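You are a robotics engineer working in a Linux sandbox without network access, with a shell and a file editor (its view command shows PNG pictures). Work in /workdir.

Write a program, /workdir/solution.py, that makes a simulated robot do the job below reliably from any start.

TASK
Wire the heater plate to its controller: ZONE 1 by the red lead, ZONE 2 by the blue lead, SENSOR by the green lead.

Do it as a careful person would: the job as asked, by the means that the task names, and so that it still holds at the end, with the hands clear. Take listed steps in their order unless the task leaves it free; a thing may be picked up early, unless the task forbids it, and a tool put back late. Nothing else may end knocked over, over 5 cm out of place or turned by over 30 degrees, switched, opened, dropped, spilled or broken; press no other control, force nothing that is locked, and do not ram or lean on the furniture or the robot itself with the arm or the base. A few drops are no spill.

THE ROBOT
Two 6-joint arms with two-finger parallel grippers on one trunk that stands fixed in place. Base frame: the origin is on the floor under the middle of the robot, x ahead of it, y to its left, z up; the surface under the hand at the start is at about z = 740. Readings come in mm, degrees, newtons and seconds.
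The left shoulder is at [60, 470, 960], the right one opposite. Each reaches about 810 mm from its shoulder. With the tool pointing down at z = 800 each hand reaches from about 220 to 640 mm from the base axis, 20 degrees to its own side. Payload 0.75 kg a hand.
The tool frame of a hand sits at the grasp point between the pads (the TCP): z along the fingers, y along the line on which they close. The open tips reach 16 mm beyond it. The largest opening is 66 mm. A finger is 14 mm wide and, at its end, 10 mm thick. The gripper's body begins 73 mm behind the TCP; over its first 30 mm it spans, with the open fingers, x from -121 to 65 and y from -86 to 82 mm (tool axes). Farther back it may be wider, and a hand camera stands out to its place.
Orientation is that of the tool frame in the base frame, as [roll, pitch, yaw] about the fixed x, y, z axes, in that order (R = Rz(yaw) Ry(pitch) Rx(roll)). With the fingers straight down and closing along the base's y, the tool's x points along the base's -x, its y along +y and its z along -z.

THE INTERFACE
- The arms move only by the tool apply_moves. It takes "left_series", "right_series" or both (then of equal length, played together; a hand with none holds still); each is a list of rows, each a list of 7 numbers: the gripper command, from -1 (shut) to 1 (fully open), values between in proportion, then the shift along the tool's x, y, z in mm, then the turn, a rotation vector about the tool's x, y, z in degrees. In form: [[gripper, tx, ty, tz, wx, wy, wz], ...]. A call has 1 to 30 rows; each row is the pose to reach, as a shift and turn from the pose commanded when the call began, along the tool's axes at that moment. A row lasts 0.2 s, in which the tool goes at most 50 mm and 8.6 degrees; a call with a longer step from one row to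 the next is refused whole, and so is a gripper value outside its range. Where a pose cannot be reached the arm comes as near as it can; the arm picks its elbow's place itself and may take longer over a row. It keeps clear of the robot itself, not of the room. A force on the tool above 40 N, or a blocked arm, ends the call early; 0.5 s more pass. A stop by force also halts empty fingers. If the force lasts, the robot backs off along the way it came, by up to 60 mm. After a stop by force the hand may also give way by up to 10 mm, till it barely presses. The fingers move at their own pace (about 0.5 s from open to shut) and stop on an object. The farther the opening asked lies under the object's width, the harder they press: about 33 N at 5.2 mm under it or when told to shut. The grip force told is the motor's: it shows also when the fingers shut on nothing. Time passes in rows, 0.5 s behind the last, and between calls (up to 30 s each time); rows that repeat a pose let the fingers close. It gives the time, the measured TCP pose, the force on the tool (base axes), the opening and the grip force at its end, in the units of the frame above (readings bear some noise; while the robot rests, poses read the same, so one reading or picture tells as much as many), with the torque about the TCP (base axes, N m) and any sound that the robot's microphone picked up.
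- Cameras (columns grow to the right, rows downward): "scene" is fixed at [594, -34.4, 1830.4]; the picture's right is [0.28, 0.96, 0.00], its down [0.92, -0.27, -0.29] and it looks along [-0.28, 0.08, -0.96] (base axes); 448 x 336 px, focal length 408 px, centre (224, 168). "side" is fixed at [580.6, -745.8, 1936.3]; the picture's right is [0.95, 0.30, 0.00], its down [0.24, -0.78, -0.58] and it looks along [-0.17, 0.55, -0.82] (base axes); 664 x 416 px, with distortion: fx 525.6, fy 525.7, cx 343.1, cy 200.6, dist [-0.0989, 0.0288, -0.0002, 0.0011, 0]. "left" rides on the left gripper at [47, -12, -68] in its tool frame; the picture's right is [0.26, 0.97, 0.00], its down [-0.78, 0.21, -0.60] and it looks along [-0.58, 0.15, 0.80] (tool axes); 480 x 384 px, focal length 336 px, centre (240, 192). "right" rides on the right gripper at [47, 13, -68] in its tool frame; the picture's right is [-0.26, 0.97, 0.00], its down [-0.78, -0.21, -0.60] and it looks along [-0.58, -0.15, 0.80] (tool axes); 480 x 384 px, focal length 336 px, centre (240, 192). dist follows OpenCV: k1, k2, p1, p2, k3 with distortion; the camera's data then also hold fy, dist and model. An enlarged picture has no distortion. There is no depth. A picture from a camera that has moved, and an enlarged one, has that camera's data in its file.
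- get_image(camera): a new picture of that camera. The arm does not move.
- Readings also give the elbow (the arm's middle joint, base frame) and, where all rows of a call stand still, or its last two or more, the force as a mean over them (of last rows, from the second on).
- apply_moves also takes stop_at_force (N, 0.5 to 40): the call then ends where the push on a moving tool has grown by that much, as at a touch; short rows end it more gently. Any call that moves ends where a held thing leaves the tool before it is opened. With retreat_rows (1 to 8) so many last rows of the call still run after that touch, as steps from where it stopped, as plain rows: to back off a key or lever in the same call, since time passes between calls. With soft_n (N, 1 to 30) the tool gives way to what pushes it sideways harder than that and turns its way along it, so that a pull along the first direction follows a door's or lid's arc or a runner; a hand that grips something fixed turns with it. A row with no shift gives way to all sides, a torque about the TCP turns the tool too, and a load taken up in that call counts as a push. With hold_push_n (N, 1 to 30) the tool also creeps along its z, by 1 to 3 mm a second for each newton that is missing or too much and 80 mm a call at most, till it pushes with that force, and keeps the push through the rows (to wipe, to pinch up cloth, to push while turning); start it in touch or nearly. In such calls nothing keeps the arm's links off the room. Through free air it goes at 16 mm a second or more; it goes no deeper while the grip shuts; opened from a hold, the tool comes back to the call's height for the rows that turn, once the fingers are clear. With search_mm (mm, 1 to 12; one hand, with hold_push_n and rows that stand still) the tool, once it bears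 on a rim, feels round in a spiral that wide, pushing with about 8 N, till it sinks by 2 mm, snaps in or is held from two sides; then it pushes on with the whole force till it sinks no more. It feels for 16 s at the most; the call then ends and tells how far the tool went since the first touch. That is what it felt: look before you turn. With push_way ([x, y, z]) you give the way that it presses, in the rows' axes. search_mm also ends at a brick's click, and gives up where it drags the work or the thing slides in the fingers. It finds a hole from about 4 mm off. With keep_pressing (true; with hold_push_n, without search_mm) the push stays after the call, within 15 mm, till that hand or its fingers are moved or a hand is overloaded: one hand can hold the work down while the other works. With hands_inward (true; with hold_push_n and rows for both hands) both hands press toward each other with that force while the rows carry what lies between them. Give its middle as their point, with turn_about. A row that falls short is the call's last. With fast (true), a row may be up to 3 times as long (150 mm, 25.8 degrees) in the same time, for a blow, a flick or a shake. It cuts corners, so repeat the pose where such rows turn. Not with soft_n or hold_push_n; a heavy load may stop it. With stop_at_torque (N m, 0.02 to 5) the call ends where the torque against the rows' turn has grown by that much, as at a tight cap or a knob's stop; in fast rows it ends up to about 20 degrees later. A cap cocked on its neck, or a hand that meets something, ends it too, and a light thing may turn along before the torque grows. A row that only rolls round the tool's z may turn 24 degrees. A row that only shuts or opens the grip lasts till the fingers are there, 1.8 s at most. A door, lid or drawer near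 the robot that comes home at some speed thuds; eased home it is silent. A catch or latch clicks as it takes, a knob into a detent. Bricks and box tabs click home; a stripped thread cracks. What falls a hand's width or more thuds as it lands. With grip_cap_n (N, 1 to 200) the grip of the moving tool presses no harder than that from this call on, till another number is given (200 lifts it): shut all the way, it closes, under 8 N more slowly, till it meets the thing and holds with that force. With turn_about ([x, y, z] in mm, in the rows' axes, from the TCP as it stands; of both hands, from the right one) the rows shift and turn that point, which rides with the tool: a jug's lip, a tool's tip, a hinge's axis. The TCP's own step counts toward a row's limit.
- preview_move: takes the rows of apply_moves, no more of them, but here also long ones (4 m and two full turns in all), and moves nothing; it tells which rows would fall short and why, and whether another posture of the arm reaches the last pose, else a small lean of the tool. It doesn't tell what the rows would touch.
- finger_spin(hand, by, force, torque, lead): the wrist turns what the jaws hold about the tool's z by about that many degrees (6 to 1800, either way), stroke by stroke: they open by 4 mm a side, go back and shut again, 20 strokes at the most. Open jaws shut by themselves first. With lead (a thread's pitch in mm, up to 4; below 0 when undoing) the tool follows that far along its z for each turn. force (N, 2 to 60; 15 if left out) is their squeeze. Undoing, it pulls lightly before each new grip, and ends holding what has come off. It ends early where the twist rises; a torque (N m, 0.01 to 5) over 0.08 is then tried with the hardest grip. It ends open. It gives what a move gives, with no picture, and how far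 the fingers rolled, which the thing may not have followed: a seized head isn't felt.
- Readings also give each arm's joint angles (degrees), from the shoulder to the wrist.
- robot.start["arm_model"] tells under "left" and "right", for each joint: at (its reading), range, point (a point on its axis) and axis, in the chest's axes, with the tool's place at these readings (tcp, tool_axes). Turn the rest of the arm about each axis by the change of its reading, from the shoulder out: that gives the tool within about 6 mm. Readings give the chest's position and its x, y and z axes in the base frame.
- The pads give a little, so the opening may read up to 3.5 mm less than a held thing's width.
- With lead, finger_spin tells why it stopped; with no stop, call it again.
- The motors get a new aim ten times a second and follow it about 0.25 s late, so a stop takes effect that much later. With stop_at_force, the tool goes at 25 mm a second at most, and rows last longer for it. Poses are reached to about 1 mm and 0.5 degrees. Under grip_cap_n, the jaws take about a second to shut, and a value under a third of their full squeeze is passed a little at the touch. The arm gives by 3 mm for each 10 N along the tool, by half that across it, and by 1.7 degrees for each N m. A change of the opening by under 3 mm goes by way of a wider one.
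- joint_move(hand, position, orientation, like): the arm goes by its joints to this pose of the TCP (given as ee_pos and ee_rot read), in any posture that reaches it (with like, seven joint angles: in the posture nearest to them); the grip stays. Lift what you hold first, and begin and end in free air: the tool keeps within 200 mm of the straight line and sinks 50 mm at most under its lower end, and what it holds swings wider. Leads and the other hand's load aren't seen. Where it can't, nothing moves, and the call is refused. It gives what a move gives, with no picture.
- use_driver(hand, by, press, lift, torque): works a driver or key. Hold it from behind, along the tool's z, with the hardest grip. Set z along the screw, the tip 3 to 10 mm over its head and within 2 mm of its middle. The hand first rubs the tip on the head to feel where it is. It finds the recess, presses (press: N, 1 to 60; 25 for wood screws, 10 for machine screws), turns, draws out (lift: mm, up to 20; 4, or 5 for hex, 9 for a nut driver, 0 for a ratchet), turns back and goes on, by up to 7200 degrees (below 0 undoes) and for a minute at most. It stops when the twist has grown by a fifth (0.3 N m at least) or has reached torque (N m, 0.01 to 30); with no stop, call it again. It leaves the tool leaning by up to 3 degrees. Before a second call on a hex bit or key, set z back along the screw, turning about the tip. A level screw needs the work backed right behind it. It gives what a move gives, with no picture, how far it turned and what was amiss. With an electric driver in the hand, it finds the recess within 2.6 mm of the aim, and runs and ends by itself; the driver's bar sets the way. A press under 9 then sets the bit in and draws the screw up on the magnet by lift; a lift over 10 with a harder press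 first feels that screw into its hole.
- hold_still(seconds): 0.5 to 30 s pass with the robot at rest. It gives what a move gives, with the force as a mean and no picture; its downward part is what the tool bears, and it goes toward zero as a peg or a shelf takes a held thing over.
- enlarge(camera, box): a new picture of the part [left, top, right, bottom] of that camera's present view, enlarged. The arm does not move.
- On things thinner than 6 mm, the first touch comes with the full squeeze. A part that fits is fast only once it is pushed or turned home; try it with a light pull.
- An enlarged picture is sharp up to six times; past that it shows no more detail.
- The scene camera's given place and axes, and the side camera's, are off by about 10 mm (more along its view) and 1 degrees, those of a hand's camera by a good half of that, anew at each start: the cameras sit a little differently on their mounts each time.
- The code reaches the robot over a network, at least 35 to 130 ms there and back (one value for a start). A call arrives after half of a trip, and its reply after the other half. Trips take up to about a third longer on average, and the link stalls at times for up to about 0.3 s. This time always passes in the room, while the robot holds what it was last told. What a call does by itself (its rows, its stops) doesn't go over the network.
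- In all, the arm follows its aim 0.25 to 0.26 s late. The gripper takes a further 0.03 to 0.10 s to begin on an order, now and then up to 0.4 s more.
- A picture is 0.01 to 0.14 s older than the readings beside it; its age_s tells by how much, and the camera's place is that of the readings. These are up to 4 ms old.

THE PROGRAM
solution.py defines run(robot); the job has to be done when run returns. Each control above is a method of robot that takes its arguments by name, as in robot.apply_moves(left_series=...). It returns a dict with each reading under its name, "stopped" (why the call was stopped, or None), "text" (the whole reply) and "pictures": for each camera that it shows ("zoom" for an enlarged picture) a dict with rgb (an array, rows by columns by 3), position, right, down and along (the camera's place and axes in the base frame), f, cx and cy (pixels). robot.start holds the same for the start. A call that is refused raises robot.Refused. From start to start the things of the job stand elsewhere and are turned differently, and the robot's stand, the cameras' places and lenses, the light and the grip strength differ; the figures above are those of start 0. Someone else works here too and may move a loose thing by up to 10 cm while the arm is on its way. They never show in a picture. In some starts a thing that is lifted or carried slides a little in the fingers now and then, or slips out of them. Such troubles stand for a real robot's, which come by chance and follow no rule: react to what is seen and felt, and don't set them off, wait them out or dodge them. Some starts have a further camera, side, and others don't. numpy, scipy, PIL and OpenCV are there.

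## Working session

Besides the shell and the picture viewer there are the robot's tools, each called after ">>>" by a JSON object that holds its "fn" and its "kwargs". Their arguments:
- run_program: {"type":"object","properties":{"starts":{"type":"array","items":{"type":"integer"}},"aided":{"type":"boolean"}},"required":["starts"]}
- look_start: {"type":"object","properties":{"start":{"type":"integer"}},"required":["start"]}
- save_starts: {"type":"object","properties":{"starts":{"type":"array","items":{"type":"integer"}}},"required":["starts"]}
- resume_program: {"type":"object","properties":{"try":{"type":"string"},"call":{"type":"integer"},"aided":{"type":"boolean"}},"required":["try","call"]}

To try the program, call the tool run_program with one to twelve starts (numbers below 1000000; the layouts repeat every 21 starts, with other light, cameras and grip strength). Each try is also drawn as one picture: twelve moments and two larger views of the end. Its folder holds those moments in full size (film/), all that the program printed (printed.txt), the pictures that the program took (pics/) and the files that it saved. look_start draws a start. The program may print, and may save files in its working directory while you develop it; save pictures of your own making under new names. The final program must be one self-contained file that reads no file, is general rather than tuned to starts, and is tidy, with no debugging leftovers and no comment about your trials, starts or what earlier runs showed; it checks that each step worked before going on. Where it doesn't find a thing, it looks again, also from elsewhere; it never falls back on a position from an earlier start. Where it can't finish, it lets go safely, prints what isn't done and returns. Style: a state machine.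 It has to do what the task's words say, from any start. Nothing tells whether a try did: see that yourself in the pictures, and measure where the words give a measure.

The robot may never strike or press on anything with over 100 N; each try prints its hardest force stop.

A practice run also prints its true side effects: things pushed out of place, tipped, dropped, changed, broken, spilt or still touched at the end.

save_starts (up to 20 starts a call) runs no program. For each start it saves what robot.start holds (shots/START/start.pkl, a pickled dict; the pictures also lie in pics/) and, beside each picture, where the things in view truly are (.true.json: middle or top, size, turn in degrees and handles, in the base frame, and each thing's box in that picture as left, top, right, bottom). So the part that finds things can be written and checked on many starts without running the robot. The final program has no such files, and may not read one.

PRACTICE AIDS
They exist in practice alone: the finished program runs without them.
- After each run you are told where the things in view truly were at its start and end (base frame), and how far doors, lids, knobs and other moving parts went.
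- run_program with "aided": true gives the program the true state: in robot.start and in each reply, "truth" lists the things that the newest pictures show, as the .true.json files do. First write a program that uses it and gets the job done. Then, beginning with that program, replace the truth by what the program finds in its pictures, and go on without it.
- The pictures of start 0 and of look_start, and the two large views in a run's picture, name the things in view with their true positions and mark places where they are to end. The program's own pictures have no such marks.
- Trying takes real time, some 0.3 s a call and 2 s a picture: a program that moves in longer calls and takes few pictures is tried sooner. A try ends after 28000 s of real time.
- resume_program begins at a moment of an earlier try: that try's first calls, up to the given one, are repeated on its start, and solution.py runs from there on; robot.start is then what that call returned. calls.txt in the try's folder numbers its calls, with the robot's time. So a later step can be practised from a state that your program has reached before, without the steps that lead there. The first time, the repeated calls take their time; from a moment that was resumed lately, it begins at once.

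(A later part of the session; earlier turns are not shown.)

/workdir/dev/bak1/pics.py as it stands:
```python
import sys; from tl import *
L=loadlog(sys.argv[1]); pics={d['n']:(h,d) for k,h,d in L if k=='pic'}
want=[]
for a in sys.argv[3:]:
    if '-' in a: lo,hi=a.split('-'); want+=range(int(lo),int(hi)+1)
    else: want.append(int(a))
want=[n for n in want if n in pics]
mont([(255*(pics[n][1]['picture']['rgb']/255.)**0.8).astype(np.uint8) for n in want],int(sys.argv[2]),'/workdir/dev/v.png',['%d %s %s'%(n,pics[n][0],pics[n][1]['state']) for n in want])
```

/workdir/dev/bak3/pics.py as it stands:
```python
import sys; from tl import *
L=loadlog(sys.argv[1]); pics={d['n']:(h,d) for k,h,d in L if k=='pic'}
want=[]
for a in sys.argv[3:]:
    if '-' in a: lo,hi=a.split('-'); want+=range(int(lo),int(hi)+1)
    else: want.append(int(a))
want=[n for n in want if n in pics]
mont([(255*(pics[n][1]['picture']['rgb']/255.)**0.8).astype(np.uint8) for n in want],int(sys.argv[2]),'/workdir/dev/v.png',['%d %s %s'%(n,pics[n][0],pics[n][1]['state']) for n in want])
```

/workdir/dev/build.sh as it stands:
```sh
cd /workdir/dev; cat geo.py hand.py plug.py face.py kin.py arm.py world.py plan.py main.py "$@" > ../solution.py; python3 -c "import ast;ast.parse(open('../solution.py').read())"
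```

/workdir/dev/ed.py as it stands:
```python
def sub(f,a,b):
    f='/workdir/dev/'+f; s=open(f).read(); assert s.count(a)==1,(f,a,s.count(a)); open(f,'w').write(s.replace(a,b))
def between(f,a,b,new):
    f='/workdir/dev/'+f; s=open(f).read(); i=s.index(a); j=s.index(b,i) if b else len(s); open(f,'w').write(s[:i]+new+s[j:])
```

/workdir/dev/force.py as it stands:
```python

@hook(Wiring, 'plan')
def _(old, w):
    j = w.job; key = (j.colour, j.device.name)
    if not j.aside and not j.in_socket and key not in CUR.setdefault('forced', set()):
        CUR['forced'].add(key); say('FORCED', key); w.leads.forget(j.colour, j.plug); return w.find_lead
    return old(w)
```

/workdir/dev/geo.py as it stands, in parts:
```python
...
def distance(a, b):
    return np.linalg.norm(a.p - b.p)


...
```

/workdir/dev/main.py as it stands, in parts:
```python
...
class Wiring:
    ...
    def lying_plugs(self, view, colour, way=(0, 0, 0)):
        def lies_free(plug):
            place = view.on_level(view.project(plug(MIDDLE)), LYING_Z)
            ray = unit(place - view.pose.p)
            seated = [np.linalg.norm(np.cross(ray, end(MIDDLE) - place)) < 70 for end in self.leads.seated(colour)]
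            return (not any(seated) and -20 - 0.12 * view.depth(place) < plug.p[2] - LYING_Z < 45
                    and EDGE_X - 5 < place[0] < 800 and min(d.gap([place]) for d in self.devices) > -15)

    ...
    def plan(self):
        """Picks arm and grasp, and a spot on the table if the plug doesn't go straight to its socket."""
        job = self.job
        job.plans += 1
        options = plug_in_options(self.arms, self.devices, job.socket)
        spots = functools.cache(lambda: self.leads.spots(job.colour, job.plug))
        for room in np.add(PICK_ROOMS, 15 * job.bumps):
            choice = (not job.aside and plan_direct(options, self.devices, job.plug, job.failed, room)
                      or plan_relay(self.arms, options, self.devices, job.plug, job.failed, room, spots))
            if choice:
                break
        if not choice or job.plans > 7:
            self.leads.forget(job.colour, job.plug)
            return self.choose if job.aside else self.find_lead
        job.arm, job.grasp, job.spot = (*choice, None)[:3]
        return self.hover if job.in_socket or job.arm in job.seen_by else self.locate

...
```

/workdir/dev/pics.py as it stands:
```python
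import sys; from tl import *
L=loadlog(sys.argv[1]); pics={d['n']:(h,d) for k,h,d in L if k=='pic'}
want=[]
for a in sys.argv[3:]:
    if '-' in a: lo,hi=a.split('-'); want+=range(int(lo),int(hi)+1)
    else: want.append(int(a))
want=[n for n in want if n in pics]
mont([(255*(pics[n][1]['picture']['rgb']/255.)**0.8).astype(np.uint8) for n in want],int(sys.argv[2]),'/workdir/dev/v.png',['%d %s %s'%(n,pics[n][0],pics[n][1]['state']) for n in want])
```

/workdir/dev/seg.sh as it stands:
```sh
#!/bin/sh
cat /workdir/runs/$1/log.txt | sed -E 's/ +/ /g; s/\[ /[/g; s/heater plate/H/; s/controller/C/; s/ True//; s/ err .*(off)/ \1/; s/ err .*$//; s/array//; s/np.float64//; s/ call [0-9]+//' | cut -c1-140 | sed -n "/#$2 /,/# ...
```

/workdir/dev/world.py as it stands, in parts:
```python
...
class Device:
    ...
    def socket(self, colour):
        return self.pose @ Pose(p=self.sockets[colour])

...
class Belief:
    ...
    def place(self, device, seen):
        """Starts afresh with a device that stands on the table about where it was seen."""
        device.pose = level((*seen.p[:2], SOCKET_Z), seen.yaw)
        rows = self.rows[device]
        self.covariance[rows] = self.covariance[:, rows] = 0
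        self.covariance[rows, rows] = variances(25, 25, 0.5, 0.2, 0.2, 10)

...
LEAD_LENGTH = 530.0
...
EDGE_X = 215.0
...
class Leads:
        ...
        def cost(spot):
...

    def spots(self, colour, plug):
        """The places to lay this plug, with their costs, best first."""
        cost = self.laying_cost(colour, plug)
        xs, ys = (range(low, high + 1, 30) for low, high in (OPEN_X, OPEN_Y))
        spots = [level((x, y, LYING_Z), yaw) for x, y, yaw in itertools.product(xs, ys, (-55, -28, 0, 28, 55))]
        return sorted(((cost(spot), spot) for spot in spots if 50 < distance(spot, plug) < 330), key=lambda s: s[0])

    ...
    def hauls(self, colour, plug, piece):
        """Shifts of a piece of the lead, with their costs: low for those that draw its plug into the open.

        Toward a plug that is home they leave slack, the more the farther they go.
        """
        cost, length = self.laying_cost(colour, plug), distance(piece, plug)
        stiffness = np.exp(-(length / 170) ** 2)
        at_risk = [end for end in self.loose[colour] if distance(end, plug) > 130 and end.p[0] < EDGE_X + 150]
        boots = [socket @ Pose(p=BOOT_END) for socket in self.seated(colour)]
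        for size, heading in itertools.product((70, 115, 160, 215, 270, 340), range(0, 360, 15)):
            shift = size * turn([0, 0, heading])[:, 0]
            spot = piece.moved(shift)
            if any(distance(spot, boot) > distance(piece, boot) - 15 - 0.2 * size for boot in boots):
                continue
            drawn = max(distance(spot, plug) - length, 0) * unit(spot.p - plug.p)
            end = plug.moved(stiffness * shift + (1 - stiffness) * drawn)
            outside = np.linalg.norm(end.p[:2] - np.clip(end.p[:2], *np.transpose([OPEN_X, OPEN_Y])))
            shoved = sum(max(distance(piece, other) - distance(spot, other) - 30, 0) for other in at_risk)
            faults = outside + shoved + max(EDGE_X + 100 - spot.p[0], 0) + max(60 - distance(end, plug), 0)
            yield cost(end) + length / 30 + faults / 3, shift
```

```bash
cd /workdir/dev; python3 an.py 032_start10 | cut -c1-200 | head -6;  python3 an.py 033_start10 | cut -c1-200 | head -5; ./seg.sh 032_start10 27 52
```

```text
032_start10 
  [blue H ASIDE #12] h(R 22 0 0 0) SET_DOWN@17 
  [red H #22] h(R 28 0 0 0) push snap 
  [red C #32] FIND_LEAD@31 SEARCH@31 h(L 40 0 0 0) push snap 
  [blue C #54] h(L 28 0 0 0) push snap 
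  [blue H #64] h(R 28 0 0 0) W38.7 RECOVER@69 SEARCH@77 socket?inspect@92 socket?inspect@93 socket?inspect@94 socket?inspect@95 socket?inspect@95 socket?inspect@96 socket?inspect@96 socket?inspect@97 
033_start10 
  [blue H ASIDE #12] h(R 22 0 0 0) SET_DOWN@17 
  [red H #22] h(R 28 0 0 0) push snap 
  [red C #32] FIND_LEAD@31 SEARCH@31 h(L 40 0 0 0) push snap 
  [blue C #53] h(L 28 0 0 0) push snap 
 #27 held 17.6 [-0.9 -0.5 2. ] [0. -0. -0.1] q0.81 T[514. -357. 797.] y-44 t1
CARRY 141s
 #28 held 17.6 [-0.5 -0.7 1.9] [0. -0.2 -0.2] q0.76 T[423. -138. 858.] y0 t0
 #28 face 147/159 [490.7 -76. 784.5] 0.2
ALIGN 146s 0 D435 [51.8 25. 98.7 -34.5 44.1 69. ]
 #29 held 17.6 [-1.3 -0.5 2.3] [0. -0.1 -0.3] q0.76 T[441. -137. 784.] y0 t0
 #29 face 60/64 [491. -75.9 784.5] 0.2 off [-21.1 1.3 -0.3]
 #30 held 17.6 [-0.6 -0.6 2.2] [0. -0.6 -0.1] q0.77 T[458. -138. 785.] y0 t0
 #30 face 65/74 [491.2 -75.7 784.5] 0.3 off [-3.2 -0.2 0.2]
PUSH 152s
 off [2.2 -0.9 -0. ] F [-12.3 -11.7 3.1] 17.6 T[463. -138. 785.] y0 t-1
 off [4.8 -0.3 0.8] F [-14.5 -12.9 4.8] 17.6 T[466. -138. 785.] y-1 t-1
 off [6.9 -0.3 1. ] F [-18. -15.3 7.9] 17.6 T[467. -138. 785.] y-1 t-1
 off [7.9 -0.1 0.7] F [-23.8 -16.9 9.5] 17.6 T[468. -138. 785.] y-1 t-1
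 heard snap 
 off [9.8 -0. 0.5] F [-19.3 -13.4 8.7] 17.6 T[471. -138. 785.] y0 t-1
 off [9.8 -0.2 0.3] F [1.4 2. -2.4] 17.6 T[471. -138. 785.] y0 t-1
 #31 face 110/112 [491.3 -75.6 784.5] 0.2
 #31 socket red [-1.5 0.2 0.6] q0.73 T[471. -138. 785.] y0 t-1
FIND_LEAD 161s
SEARCH 178s red C 
 #36 loose {'b': [(367, 345, 54)], 'g': [(288, 217, 54)]}
 #37 loose {'r': [(504, 243, 3)], 'g': [(290, 221, 54)]}
 #38 loose {'r': [(504, 239, 2)]}
HOVER 191s left [40 0 0 0] None
 #39 plug [496.1 237.1 749.4] y3.2 t0.5 miss [-89.7 -3.1 65. ] T[490. 235. 749.] y3 t0
 #40 plug [492.3 236.9 750.4] y3.0 t0.7 miss [-10.3 1.6 30.4] T[490. 235. 749.] y3 t0
 #41 plug [491.6 236.8 751. ] y3.0 t0.4 miss [-0. 0.2 11.4] T[490. 235. 749.] y3 t0
 #42 plug [491.8 236.6 751.3] y3.0 t0.3 miss [0.9 0.2 -0.3] T[490. 235. 749.] y3 t0
 width 16.5
 #43 held 16.5 [-1.4 0.4 0.2] [-0. 0.5 -0.1] q0.67 T[488. 238. 793.] y3 t0
CARRY 204s
 #44 held 16.5 [-1.6 0.5 0.7] [-0. -0. 0.4] q0.69 T[466. 210. 845.] y4 t0
 #44 face 101/105 [534.8 162.7 784.5] 3.8
ALIGN 207s 7 D399 [48.1 24.1 108.9 -63.6 39.4 96.7]
 #45 held 16.5 [-1.8 0.1 0.6] [-0. 0.2 -0.4] q0.67 T[483. 220. 784.] y3 t0
 #45 face 52/52 [535.4 162.3 784.5] 3.8 off [-19.1 -1.1 -0.9]
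 #46 held 16.5 [-1.7 0.2 0.6] [-0. 0. -0.2] q0.69 T[497. 221. 783.] y4 t0
 #46 face 43/46 [536. 162.1 784.5] 3.6 off [-4.3 -0.3 -1.7]
 #47 held 16.5 [-1.7 0.3 0.5] [-0. 0.2 -0.2] q0.67 T[495. 222. 785.] y4 t0
 #47 face 47/47 [535.9 162.1 784.5] 3.6 off [-6.2 1.1 0.5]
 #48 held 16.5 [-1.7 0.3 0.6] [-0. 0. -0.1] q0.69 T[497. 221. 784.] y4 t0
 #48 face 47/48 [535.9 162. 784.5] 3.6 off [-4.5 -0.2 -0.1]
PUSH 218s
 off [1.9 -0.5 0.4] F [-12.5 9.9 6.5] 16.5 T[504. 222. 785.] y4 t0
 off [4.4 -0.3 0.3] F [-14.1 9.7 8. ] 16.5 T[506. 222. 785.] y4 t0
 off [5.8 -1. 0.7] F [-19.3 10.3 9.6] 16.5 T[507. 222. 785.] y4 t0
 off [7.1 -0.3 0.5] F [-21.8 11.5 11.8] 16.5 T[508. 222. 785.] y4 t0
 heard snap 
 off [9.9 -0.1 0.3] F [-18.8 9. 8.6] 16.5 T[511. 222. 785.] y4 t0
 off [9.9 0.1 0.5] F [-2.1 1.4 -1.6] 16.5 T[511. 222. 785.] y4 t0
 #49 face 67/70 [536. 162. 784.5] 3.6
 #49 socket red [-0.1 0. -0.1] q0.37 T[511. 222. 785.] y4 t0
SURVEY 227s
 #50 loose {'b': [(370, 347, 55)], 'g': [(292, 220, 54)]}
 #51 loose {'b': [(369, 345, 53)], 'g': [(290, 219, 54)]}
 #52 loose {'b': [(379, -233, -54)]}
```

```bash
cd /workdir/dev; python3 - <<'E'
from ed import *
sub('world.py','''            if any(distance(spot, boot) > distance(piece, boot) - 15 - 0.2 * size for boot in boots):
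                continue
''','''            tether = [max(distance(piece, boot), LEAD_LENGTH - length) - distance(spot, boot) for boot in boots]
            if any(slack < 15 + 0.2 * size for slack in tether):
                continue
''')
sub('world.py','tether = [','slack = [')
sub('world.py','if any(slack < 15 + 0.2 * size for slack in tether):','if min(slack, default=np.inf) < 15 + 0.2 * size:')
sub('main.py','and EDGE_X - 5 < place[0] < 800','and EDGE_X < place[0] < 800')
E
sed -n '/def hauls/,$p' world.py; sh build.sh dbg.py force.py
```

```text
    def hauls(self, colour, plug, piece):
        """Shifts of a piece of the lead, with their costs: low for those that draw its plug into the open.

        Toward a plug that is home they leave slack, the more the farther they go.
        """
        cost, length = self.laying_cost(colour, plug), distance(piece, plug)
        stiffness = np.exp(-(length / 170) ** 2)
        at_risk = [end for end in self.loose[colour] if distance(end, plug) > 130 and end.p[0] < EDGE_X + 150]
        boots = [socket @ Pose(p=BOOT_END) for socket in self.seated(colour)]
        for size, heading in itertools.product((70, 115, 160, 215, 270, 340), range(0, 360, 15)):
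            shift = size * turn([0, 0, heading])[:, 0]
            spot = piece.moved(shift)
            slack = [max(distance(piece, boot), LEAD_LENGTH - length) - distance(spot, boot) for boot in boots]
            if min(slack, default=np.inf) < 15 + 0.2 * size:
                continue
            drawn = max(distance(spot, plug) - length, 0) * unit(spot.p - plug.p)
            end = plug.moved(stiffness * shift + (1 - stiffness) * drawn)
            outside = np.linalg.norm(end.p[:2] - np.clip(end.p[:2], *np.transpose([OPEN_X, OPEN_Y])))
            shoved = sum(max(distance(piece, other) - distance(spot, other) - 30, 0) for other in at_risk)
            faults = outside + shoved + max(EDGE_X + 100 - spot.p[0], 0) + max(60 - distance(end, plug), 0)
            yield cost(end) + length / 30 + faults / 3, shift
```

>>> {"fn": "run_program", "kwargs": {"starts": [10,5,14,3], "aided": true}}

```text
start 10: the program ran to its end; ended at 845 s after 462 calls; force stops 0; side effects: none; picture: runs/034_start10/film.png
truly, at the start (base frame, mm): red lead middle [446.0, -90.0, 744.0]; red plug middle [456.0, 185.0, 749.0], turned -34.0 degrees; red plug middle [514.0, -358.0, 749.0], turned -134.0 degrees; blue lead middle [316.0, 108.0, 744.0]; blue plug middle [372.0, 378.0, 749.0], turned -44.0 degrees; blue plug middle [339.0, -166.0, 749.0], turned -143.0 degrees; green lead middle [261.0, -73.0, 744.0]; green plug middle [283.0, 202.0, 749.0], turned -36.0 degrees; green plug middle [317.0, -342.0, 749.0], turned -136.0 degrees; heater plate middle [599.0, -77.0, 781.0], turned -90.0 degrees; heat controller middle [607.0, 166.0, 805.0], turned -87.0 degrees
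truly, at the end (base frame, mm): red lead middle [372.0, 43.0, 760.0]; red plug middle [512.0, 222.0, 785.0], turned -87.0 degrees; red plug middle [472.0, -138.0, 785.0], turned -90.0 degrees; blue lead middle [347.0, 81.0, 762.0]; blue plug middle [516.0, 160.0, 785.0], turned -87.0 degrees; blue plug middle [472.0, -14.0, 785.0], turned -90.0 degrees; green lead middle [348.0, 14.0, 765.0]; green plug middle [518.0, 98.0, 785.0], turned -87.0 degrees; green plug middle [473.0, -76.0, 785.0], turned -90.0 degrees; heat controller middle [607.0, 166.0, 805.0], turned -87.0 degrees
pics 151 {'search': 2, 'hover': 7, 'grip': 7, 'set_down': 1, 'push': 6, 'find_lead': 6, 'draw': 4, 'inspect': 1}

start 5: the program ran to its end; ended at 1513 s after 876 calls; force stops 2, the hardest at 55 N; side effects: none; picture: runs/034_start5/film.png
truly, at the start (base frame, mm): red lead middle [307.0, 210.0, 744.0]; red plug middle [287.0, 485.0, 749.0], turned -28.0 degrees; red plug middle [404.0, -48.0, 749.0], turned -128.0 degrees; blue lead middle [393.0, 0.0, 744.0]; blue plug middle [466.0, 266.0, 749.0], turned -47.0 degrees; blue plug middle [398.0, -275.0, 749.0], turned -147.0 degrees; green lead middle [258.0, 117.0, 744.0]; green plug middle [317.0, 386.0, 750.0], turned -44.0 degrees; green plug middle [279.0, -158.0, 749.0], turned -144.0 degrees
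truly, at the end (base frame, mm): red lead middle [421.0, 113.0, 762.0]; red plug middle [521.0, 319.0, 784.0], turned -72.0 degrees; red plug middle [545.0, -65.0, 784.0], turned -119.0 degrees; blue lead middle [437.0, 178.0, 775.0]; blue plug middle [539.0, 261.0, 785.0], turned -75.0 degrees; blue plug middle [605.0, 44.0, 785.0], turned -120.0 degrees; green lead middle [493.0, 166.0, 770.0]; green plug middle [561.0, 202.0, 785.0], turned -72.0 degrees; green plug middle [576.0, -11.0, 785.0], turned -120.0 degrees; heat controller middle [628.0, 290.0, 805.0], turned -71.0 degrees
pics 279 {'search': 4, 'hover': 26, 'grip': 17, 'set_down': 11, 'push': 6, 'recover': 4, 'find_lead': 8, 'draw': 4, 'inspect': 1}

start 14: the program ran to its end; ended at 1001 s after 570 calls; force stops 0; side effects: none; picture: runs/034_start14/film.png
truly, at the start (base frame, mm): red lead middle [366.0, 174.0, 746.0]; red plug middle [337.0, 447.0, 749.0], turned -29.0 degrees; red plug middle [442.0, -89.0, 749.0], turned -129.0 degrees; blue lead middle [337.0, 100.0, 744.0]; blue plug middle [377.0, 373.0, 749.0], turned -40.0 degrees; blue plug middle [377.0, -173.0, 749.0], turned -140.0 degrees; green lead middle [248.0, 104.0, 744.0]; green plug middle [307.0, 373.0, 749.0], turned -44.0 degrees; green plug middle [268.0, -171.0, 749.0], turned -144.0 degrees; heater plate middle [701.0, -34.0, 781.0], turned -109.0 degrees; heat controller middle [618.0, 251.0, 805.0], turned -107.0 degrees
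truly, at the end (base frame, mm): red lead middle [445.0, 159.0, 762.0]; red plug middle [549.0, 337.0, 784.0], turned -108.0 degrees; red plug middle [561.0, -52.0, 785.0], turned -109.0 degrees; blue lead middle [425.0, 184.0, 763.0]; blue plug middle [531.0, 277.0, 784.0], turned -107.0 degrees; blue plug middle [600.0, 67.0, 784.0], turned -109.0 degrees; green lead middle [411.0, 139.0, 761.0]; green plug middle [513.0, 218.0, 785.0], turned -107.0 degrees; green plug middle [582.0, 6.0, 785.0], turned -108.0 degrees; heat controller middle [618.0, 251.0, 805.0], turned -107.0 degrees
pics 177 {'hover': 9, 'grip': 9, 'set_down': 2, 'push': 7, 'recover': 2, 'find_lead': 6, 'draw': 6, 'inspect': 1}

start 3: the program ran to its end; ended at 942 s after 529 calls; force stops 0; side effects: none; picture: runs/034_start3/film.png
truly, at the start (base frame, mm): red lead middle [428.0, 109.0, 744.0]; red plug middle [454.0, 383.0, 749.0], turned -37.0 degrees; red plug middle [480.0, -162.0, 749.0], turned -137.0 degrees; blue lead middle [383.0, 18.0, 744.0]; blue plug middle [458.0, 282.0, 750.0], turned -48.0 degrees; blue plug middle [385.0, -258.0, 749.0], turned -148.0 degrees; green lead middle [252.0, 23.0, 744.0]; green plug middle [262.0, 299.0, 749.0], turned -34.0 degrees; green plug middle [319.0, -244.0, 749.0], turned -134.0 degrees; heater plate middle [660.0, -44.0, 781.0], turned -76.0 degrees; heat controller middle [608.0, 263.0, 805.0], turned -77.0 degrees
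truly, at the end (base frame, mm): red lead middle [448.0, 67.0, 760.0]; red plug middle [505.0, 302.0, 785.0], turned -76.0 degrees; red plug middle [551.0, -134.0, 785.0], turned -78.0 degrees; blue lead middle [383.0, 91.0, 762.0]; blue plug middle [520.0, 242.0, 785.0], turned -77.0 degrees; blue plug middle [523.0, -14.0, 785.0], turned -76.0 degrees; green lead middle [398.0, 28.0, 765.0]; green plug middle [534.0, 182.0, 785.0], turned -78.0 degrees; green plug middle [538.0, -74.0, 785.0], turned -76.0 degrees; heat controller middle [608.0, 263.0, 805.0], turned -77.0 degrees
pics 166 {'hover': 8, 'grip': 8, 'set_down': 2, 'push': 6, 'recover': 1, 'find_lead': 6, 'draw': 5, 'inspect': 1}
```

```bash
cd /workdir/dev; python3 an.py 034_start5 | cut -c1-700; sh build.sh dbg.py
```

```text
034_start5 
  [blue C ASIDE #12] h(L 28 0 0 0) SET_DOWN@17 FIND_LEAD@21 RECOVER@21 
  [red C #32] h(L 22 0 12 0) push snap FIND_LEAD@41 DRAW@41 
  [red H #52] h(L 45 0 0 0) push snap FIND_LEAD@65 DRAW@65 
  [blue H #76] h(R 16 0 12 0) SET_DOWN@81 h(R 28 0 0 0) SET_DOWN@87 h(R 28 0 0 0) SET_DOWN@94 h(R 28 0 0 0) SET_DOWN@101 h(R 22 0 0 0) SET_DOWN@108 h(R 28 0 0 0) SET_DOWN@114 h(R 22 0 0 0) SET_DOWN@121 h(R 28 0 0 0) SET_DOWN@127 h(R 22 0 0 0) SET_DOWN@134 SLIP:locate RECOVER@134 h(L 45 -16 0 0) push snap FIND_LEAD@144 DRAW@144 
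  [blue C #155] h(L 22 0 0 0) wedge@156 push snap FIND_LEAD@172 DRAW@172 F40:survey RECOVER@172 FIND_LEAD@186 SEARCH@186 
  [green C #192] h(L 16 0 0 180) plug?descend@198 h(L 4 0 12 0) F40:hover RECOVER@198 h(L 22 16 0 180) h(L 16 0 -12 180) plug?hover@204 FIND_LEAD@204 SEARCH@204 h(L 4 -16 0 0) h(L 10 -16 0 0) h(L 16 0 0 180) h(L 16 0 12 0) FIND_LEAD@227 SEARCH@227 h(L 16 0 0 180) h(L 16 -16 0 0) wedge@240 SET_DOWN@247 h(L 28 0 0 0) push snap SEARCH@257 
  [green H #265] h(L 40 -16 0 0) push snap
```

```bash
cd /workdir/dev; ./seg.sh 034_start5 76 101; ./seg.sh 034_start5 190 247
```

```text
 #76 loose {'b': [(513, -240, -45)]}
HOVER 453s right [16 0 12 0] (([410., -180.]), -55)
 #77 plug [506.9 -232.4 743.9] y-45.4 t0.8 miss [-55.5 -18.9 97.9] T[500. -229. 749.] y-45 t0
 #78 plug [502.9 -231. 748.4] y-45.3 t-0.2 miss [-4.5 -3.6 30.9] T[500. -229. 749.] y-45 t0
 #79 plug [503. -231.2 749.1] y-45.5 t-0.3 miss [0.1 0.3 12.4] T[500. -229. 749.] y-45 t0
 #80 plug [502.3 -231.4 749.4] y-45.3 t-0.6 miss [1.3 0.4 1.9] T[500. -229. 749.] y-45 t0
 width 16.9
 #81 held 16.9 [-1.6 -0.4 -0.8] [0. 0.2 0.3] q0.75 T[501. -229. 791.] y-46 t0
SET_DOWN 466s
 #82 loose {'b': [(414, -209, -25)], 'g': [(287, -175, -79)]}
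HOVER 480s right [28 0 0 0] (([410., -120.]), -28)
 #83 plug [404.3 -205.5 746. ] y-25.5 t-0.2 miss [-75.4 2. 80.6] T[398. -202. 749.] y-25 t0
 #84 plug [401.2 -203.8 749.7] y-25.1 t1.3 miss [-7.6 1.1 30.7] T[398. -202. 749.] y-25 t0
 #85 plug [400.7 -204.5 749.3] y-25.1 t1.1 miss [0.1 -0.1 12.5] T[398. -202. 749.] y-25 t0
 #86 plug [400.7 -204.5 750. ] y-25.3 t0.8 miss [0.8 1.5 -0.2] T[398. -202. 749.] y-25 t0
 width 17.3
 #87 held 17.3 [-0.1 -0.5 0.1] [-0. -0.5 1.1] q0.67 T[396. -199. 795.] y-24 t0
SET_DOWN 495s
 #88 loose {'b': [(420, -180, -11)]}
 #89 loose {'b': [(420, -180, -12)]}
HOVER 520s right [28 0 0 0] (([410., -120.]), -28)
 #90 plug [411.3 -178.8 746.5] y-11.7 t-0.0 miss [-76.9 0.3 81.4] T[403. -177. 749.] y-12 t0
 #91 plug [407.4 -178.1 749.7] y-11.6 t1.2 miss [-6. -0.4 31.6] T[403. -177. 749.] y-12 t0
 #92 plug [406.4 -178.9 750.2] y-11.7 t1.2 miss [2.1 2.4 13.3] T[403. -177. 749.] y-12 t0
 #93 plug [407. -178.8 750.9] y-11.7 t0.7 miss [-1.5 -1. -1.5] T[403. -177. 749.] y-12 t0
 width 17.8
 #94 held 17.8 [2.5 -0.3 0.9] [0. 0.1 1.7] q0.68 T[401. -180. 794.] y-11 t0
SET_DOWN 535s
 #95 loose {'b': [(417, -160, -4)], 'g': [(289, -167, -69)]}
 #96 loose {'b': [(417, -161, -5)]}
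HOVER 560s right [28 0 0 0] (([410., -90.]), -28)
 #97 plug [407. -161. 746.4] y-4.8 t0.2 miss [-75.7 1.4 80.4] T[400. -160. 749.] y-5 t0
 #98 plug [404.1 -162. 749.3] y-4.8 t1.2 miss [-8. 1.7 32.2] T[400. -160. 749.] y-5 t0
 #99 plug [404.3 -161.5 750.2] y-4.8 t1.4 miss [1.4 0.8 13.6] T[400. -160. 749.] y-5 t0
 #100 plug [403.9 -162.2 750.2] y-4.8 t0.7 miss [-0.5 0.3 -1.4] T[400. -160. 749.] y-5 t0
 width 18.0
 #101 held 18.0 [1. -0.6 1. ] [0. 0. 0.6] q0.68 T[399. -161. 794.] y-4 t0
```

```bash
cd /workdir/dev; ./seg.sh 034_start5 191 247 | grep -v "loose {}" | cut -c1-130; python3 pics.py 034_start5 4 171-173 192-199 201
```

```text
 #191 loose {'g': [(418, 258, 154)]}
 #192 loose {'g': [(420, 257, 157)]}
HOVER 1066s left [16 0 0 180] (([350., 450.]), 55)
 #193 plug [436. 249.4 755.7] y157.2 t-2.6 miss [48.5 -2.9 84.5] T[427. 251. 761.] y154 t-18
 #194 plug [433.5 250.4 759. ] y158.2 t-4.0 miss [1.5 0.5 36.3] T[427. 251. 761.] y154 t-18
 #195 plug [433.2 250.5 757.4] y158.4 t-7.1 miss [-1.4 0.5 14.3] T[427. 251. 759.] y155 t-20
 #196 plug [430.1 250.1 753.2] y155.6 t-14.7 miss [-6.5 -1.8 4.2] T[427. 250. 753.] y159 t-16
 #197 plug [428.8 251.9 756.5] y152.5 t-13.7 miss [-6.6 2.4 -3.5] T[427. 251. 757.] y155 t-13
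 #198 plug False [428.8 251.9 756.5] y152.5 t-13.7 miss [3.6 -2.7 0.2] T[427. 260. 760.] y147 t-13
HOVER 1085s left [4 0 12 0] (([350., 450.]), 55)
 heard None stopped in row 8 (left hand): the force on the tool passed its limit at 55 N (the readings
RECOVER 1094s green C 
 #199 loose {'g': [(416, 260, 153)]}
HOVER 1105s left [22 16 0 180] (([350., 450.]), 55)
 #203 loose {'g': [(415, 256, 146)]}
HOVER 1133s left [16 0 -12 180] (([350., 450.]), 55)
 #204 plug False [428.4 247.9 749.5] y146.5 t0.0 miss [54.8 65.7 88.7] T[425. 252. 761.] y152 t-15
FIND_LEAD 1140s
SEARCH 1170s green C 
 #215 loose {'g': [(412, 268, 159)]}
 #216 loose {'g': [(416, 260, 152)]}
HOVER 1214s left [4 -16 0 0] (([350., 450.]), 55)
 #218 loose {'g': [(403, 262, 150)]}
HOVER 1241s left [10 -16 0 0] (([350., 450.]), 55)
 #220 loose {'g': [(417, 260, 152)]}
HOVER 1264s left [16 0 0 180] (([350., 450.]), 55)
 #221 plug [431. 251.6 753.6] y152.1 t-2.0 miss [46.1 -15.2 91.2] T[425. 252. 761.] y152 t-15
 #222 plug [429.7 251.2 758.1] y152.2 t-4.9 miss [2.2 -9.1 33.9] T[425. 252. 761.] y152 t-15
 #223 plug [428.1 251.5 755.8] y153.3 t-6.9 miss [-4.8 -6.1 14.6] T[426. 251. 758.] y153 t-17
 #224 plug [426.2 247.9 752.8] y156.5 t-14.2 miss [-2.3 -4.6 3.7] T[424. 247. 753.] y161 t-15
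 #225 plug [427.6 243.1 756. ] y158.3 t-15.7 miss [-0.7 -5.1 7. ] T[425. 242. 757.] y161 t-13
 #226 plug [427.2 249.2 758.2] y156.5 t-18.5 miss [-9.9 8.1 7.5] T[424. 248. 758.] y155 t-17
HOVER 1285s left [16 0 12 0] None
 #227 plug [418.5 248.8 753.9] y149.1 t-3.2 miss [-23.7 -86.6 107.9] T[424. 249. 759.] y155 t-15
FIND_LEAD 1297s
SEARCH 1328s green C 
 #232 loose {'g': [(414, 256, 153)]}
 #233 loose {'g': [(416, 255, 156)]}
HOVER 1340s left [16 0 0 180] (([350., 450.]), 55)
 #234 plug [431.9 247.6 754.7] y155.9 t-2.3 miss [49.8 -0. 86.7] T[424. 249. 759.] y155 t-15
 #235 plug [429.9 247.8 757.3] y156.2 t-4.2 miss [3.8 -1.5 32.6] T[424. 249. 759.] y155 t-15
 #236 plug [427.4 248.9 757.9] y156.2 t-7.4 miss [-4.4 2.5 12.2] T[424. 249. 759.] y155 t-15
 #237 plug [428.7 253.7 753. ] y152.4 t-11.8 miss [-4.8 3.5 6.1] T[425. 253. 753.] y154 t-16
 #238 plug [428.8 256.6 752.7] y147.7 t-14.4 miss [-4.7 3. 1. ] T[426. 257. 752.] y152 t-13
 #239 plug [428.8 258.1 752.6] y146.7 t-15.3 miss [-4.1 3.7 1. ] T[426. 258. 752.] y151 t-14
HOVER 1358s left [16 -16 0 0] None
 #240 plug [421.8 256.2 755.1] y151.8 t-3.6 miss [-33. 11.6 94.2] T[424. 254. 762.] y151 t-12
DESCEND 1366s (('blue', (1.0)), 0.0)
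 #241 plug [421.7 255.7 759.5] y149.7 t-4.7 miss [-8.9 -7.7 33.7] T[424. 254. 762.] y151 t-12
 #242 plug [422.5 256.1 761.3] y149.4 t-5.4 miss [-1.5 -10. 21. ] T[424. 254. 762.] y151 t-12
 #243 plug [422.5 255.5 761.3] y150.8 t-6.1 miss [-1.9 0.1 22.4] T[424. 254. 762.] y151 t-12
 #244 plug [422.1 255.5 759.2] y150.8 t-10.8 miss [-4.2 -0.7 14.7] T[424. 254. 762.] y151 t-12
 #245 plug [422.8 254.5 753.4] y151.5 t-14.6 miss [-1.9 -0.9 7. ] T[424. 253. 755.] y155 t-15
 #246 plug [422.2 256. 751.1] y152.3 t-14.9 miss [-0.7 -0.4 2.2] T[423. 254. 752.] y157 t-14
 width 16.7
 #247 held 16.6 [0.2 0.9 0.7] [-0. -20.1 0.1] q0.59 T[423. 254. 795.] y140 t-7
```

View /workdir/dev/v.png

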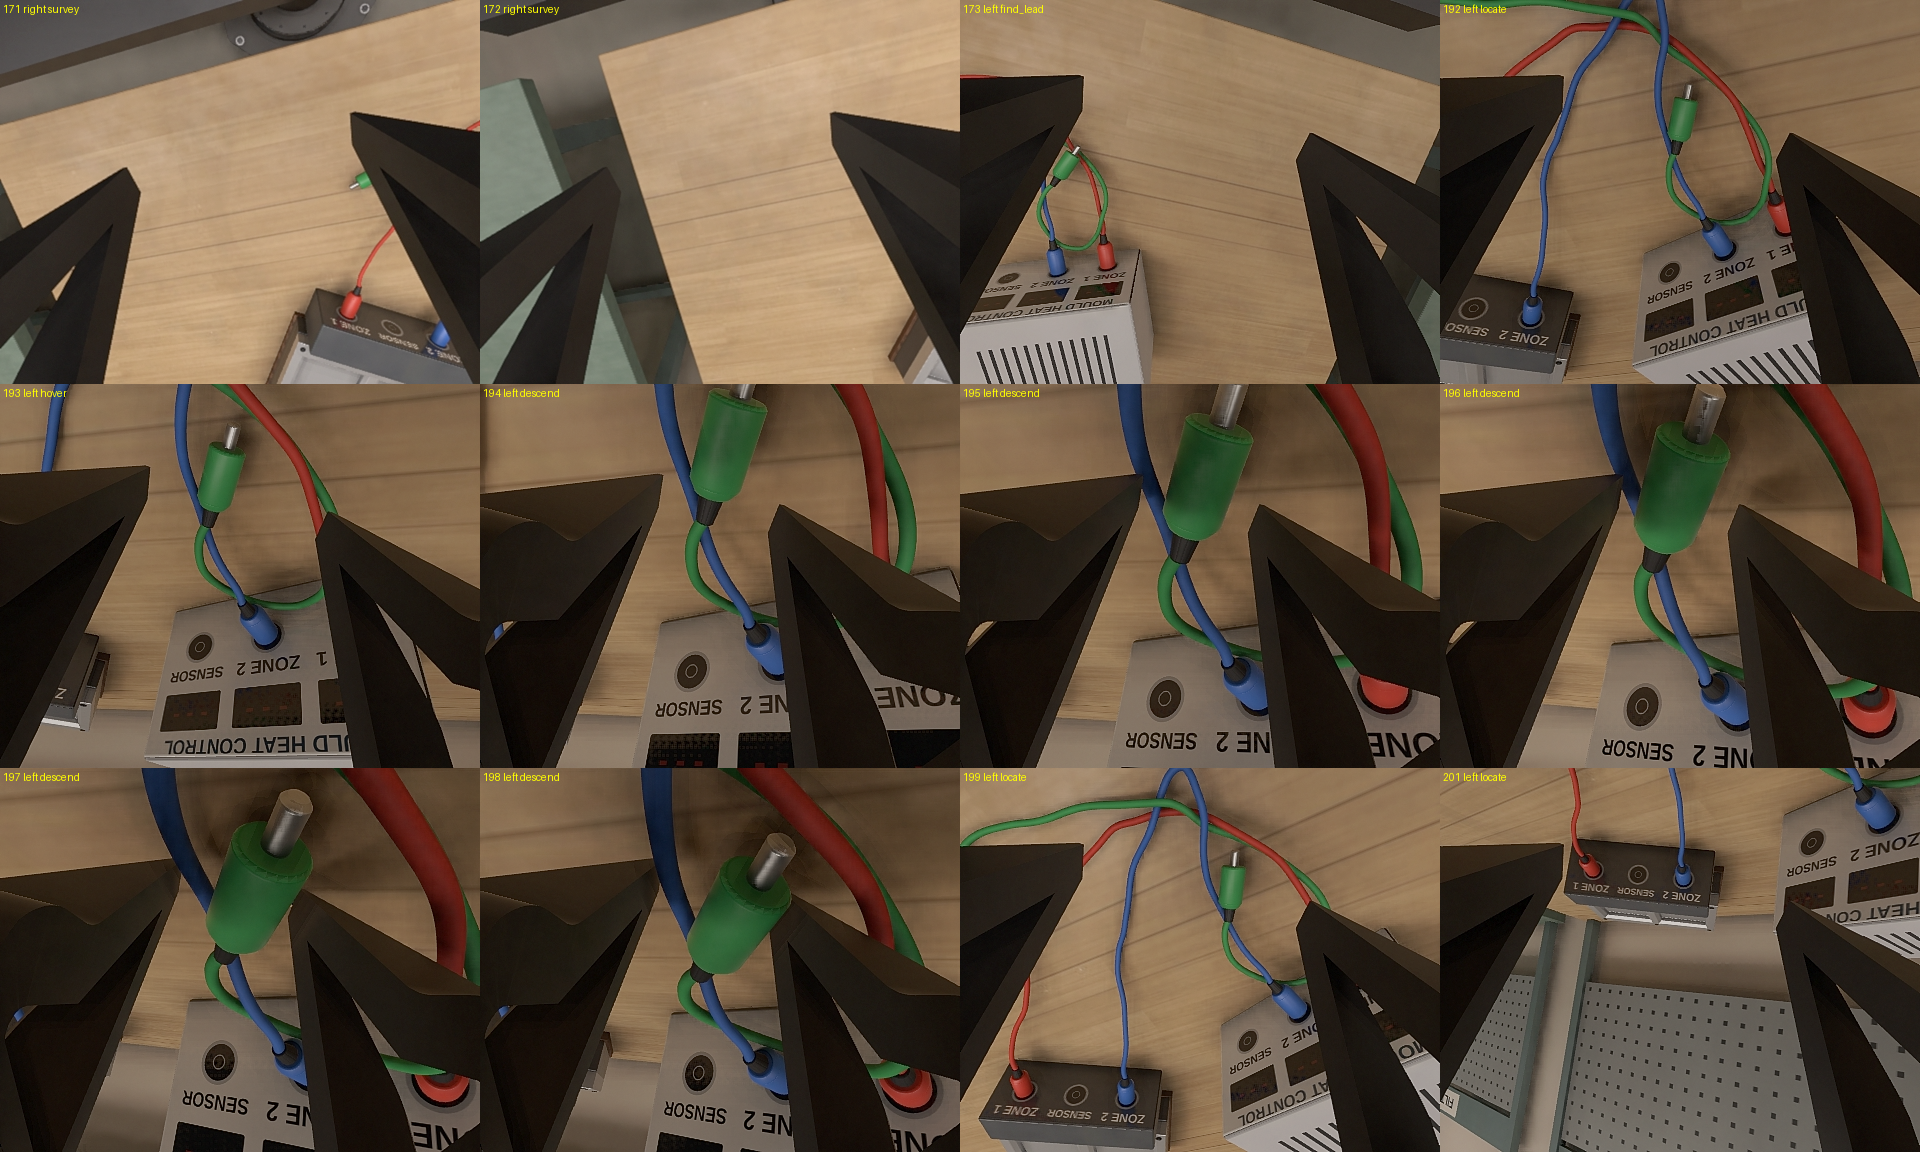

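```bash
cd /workdir/dev; python3 - <<'E'
from ed import *
sub('world.py','''    def spots(self, colour, plug):
        """The places to lay this plug, with their costs, best first."""''','''    def spots(self, colour, plug, least=50):
        """The places to lay this plug, at least that far from it, with their costs, best first."""''')
sub('world.py','''        return sorted(((cost(spot), spot) for spot in spots if 50 < distance(spot, plug) < 330), key=lambda s: s[0])''',
'''        return sorted(((cost(spot), spot) for spot in spots if least < distance(spot, plug) < 330), key=lambda s: s[0])''')
sub('main.py','''        """Picks arm and grasp, and a spot on the table if the plug doesn't go straight to its socket."""''',
'''        """Picks arm and grasp, and a spot on the table if the plug doesn't go straight to its socket.

        A plug that is laid down may spring back, so each further attempt takes it farther.
        """''')
sub('main.py','''        spots = functools.cache(lambda: self.leads.spots(job.colour, job.plug))''',
'''        least = np.interp(self.attempts[job.colour, job.device], (1, 4), (50, 160))
        spots = functools.cache(lambda: self.leads.spots(job.colour, job.plug, least))''')
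E
awk 'length>120' geo.py hand.py plug.py face.py kin.py arm.py world.py plan.py main.py; sh build.sh dbg.py
```

```text
(no output)
```

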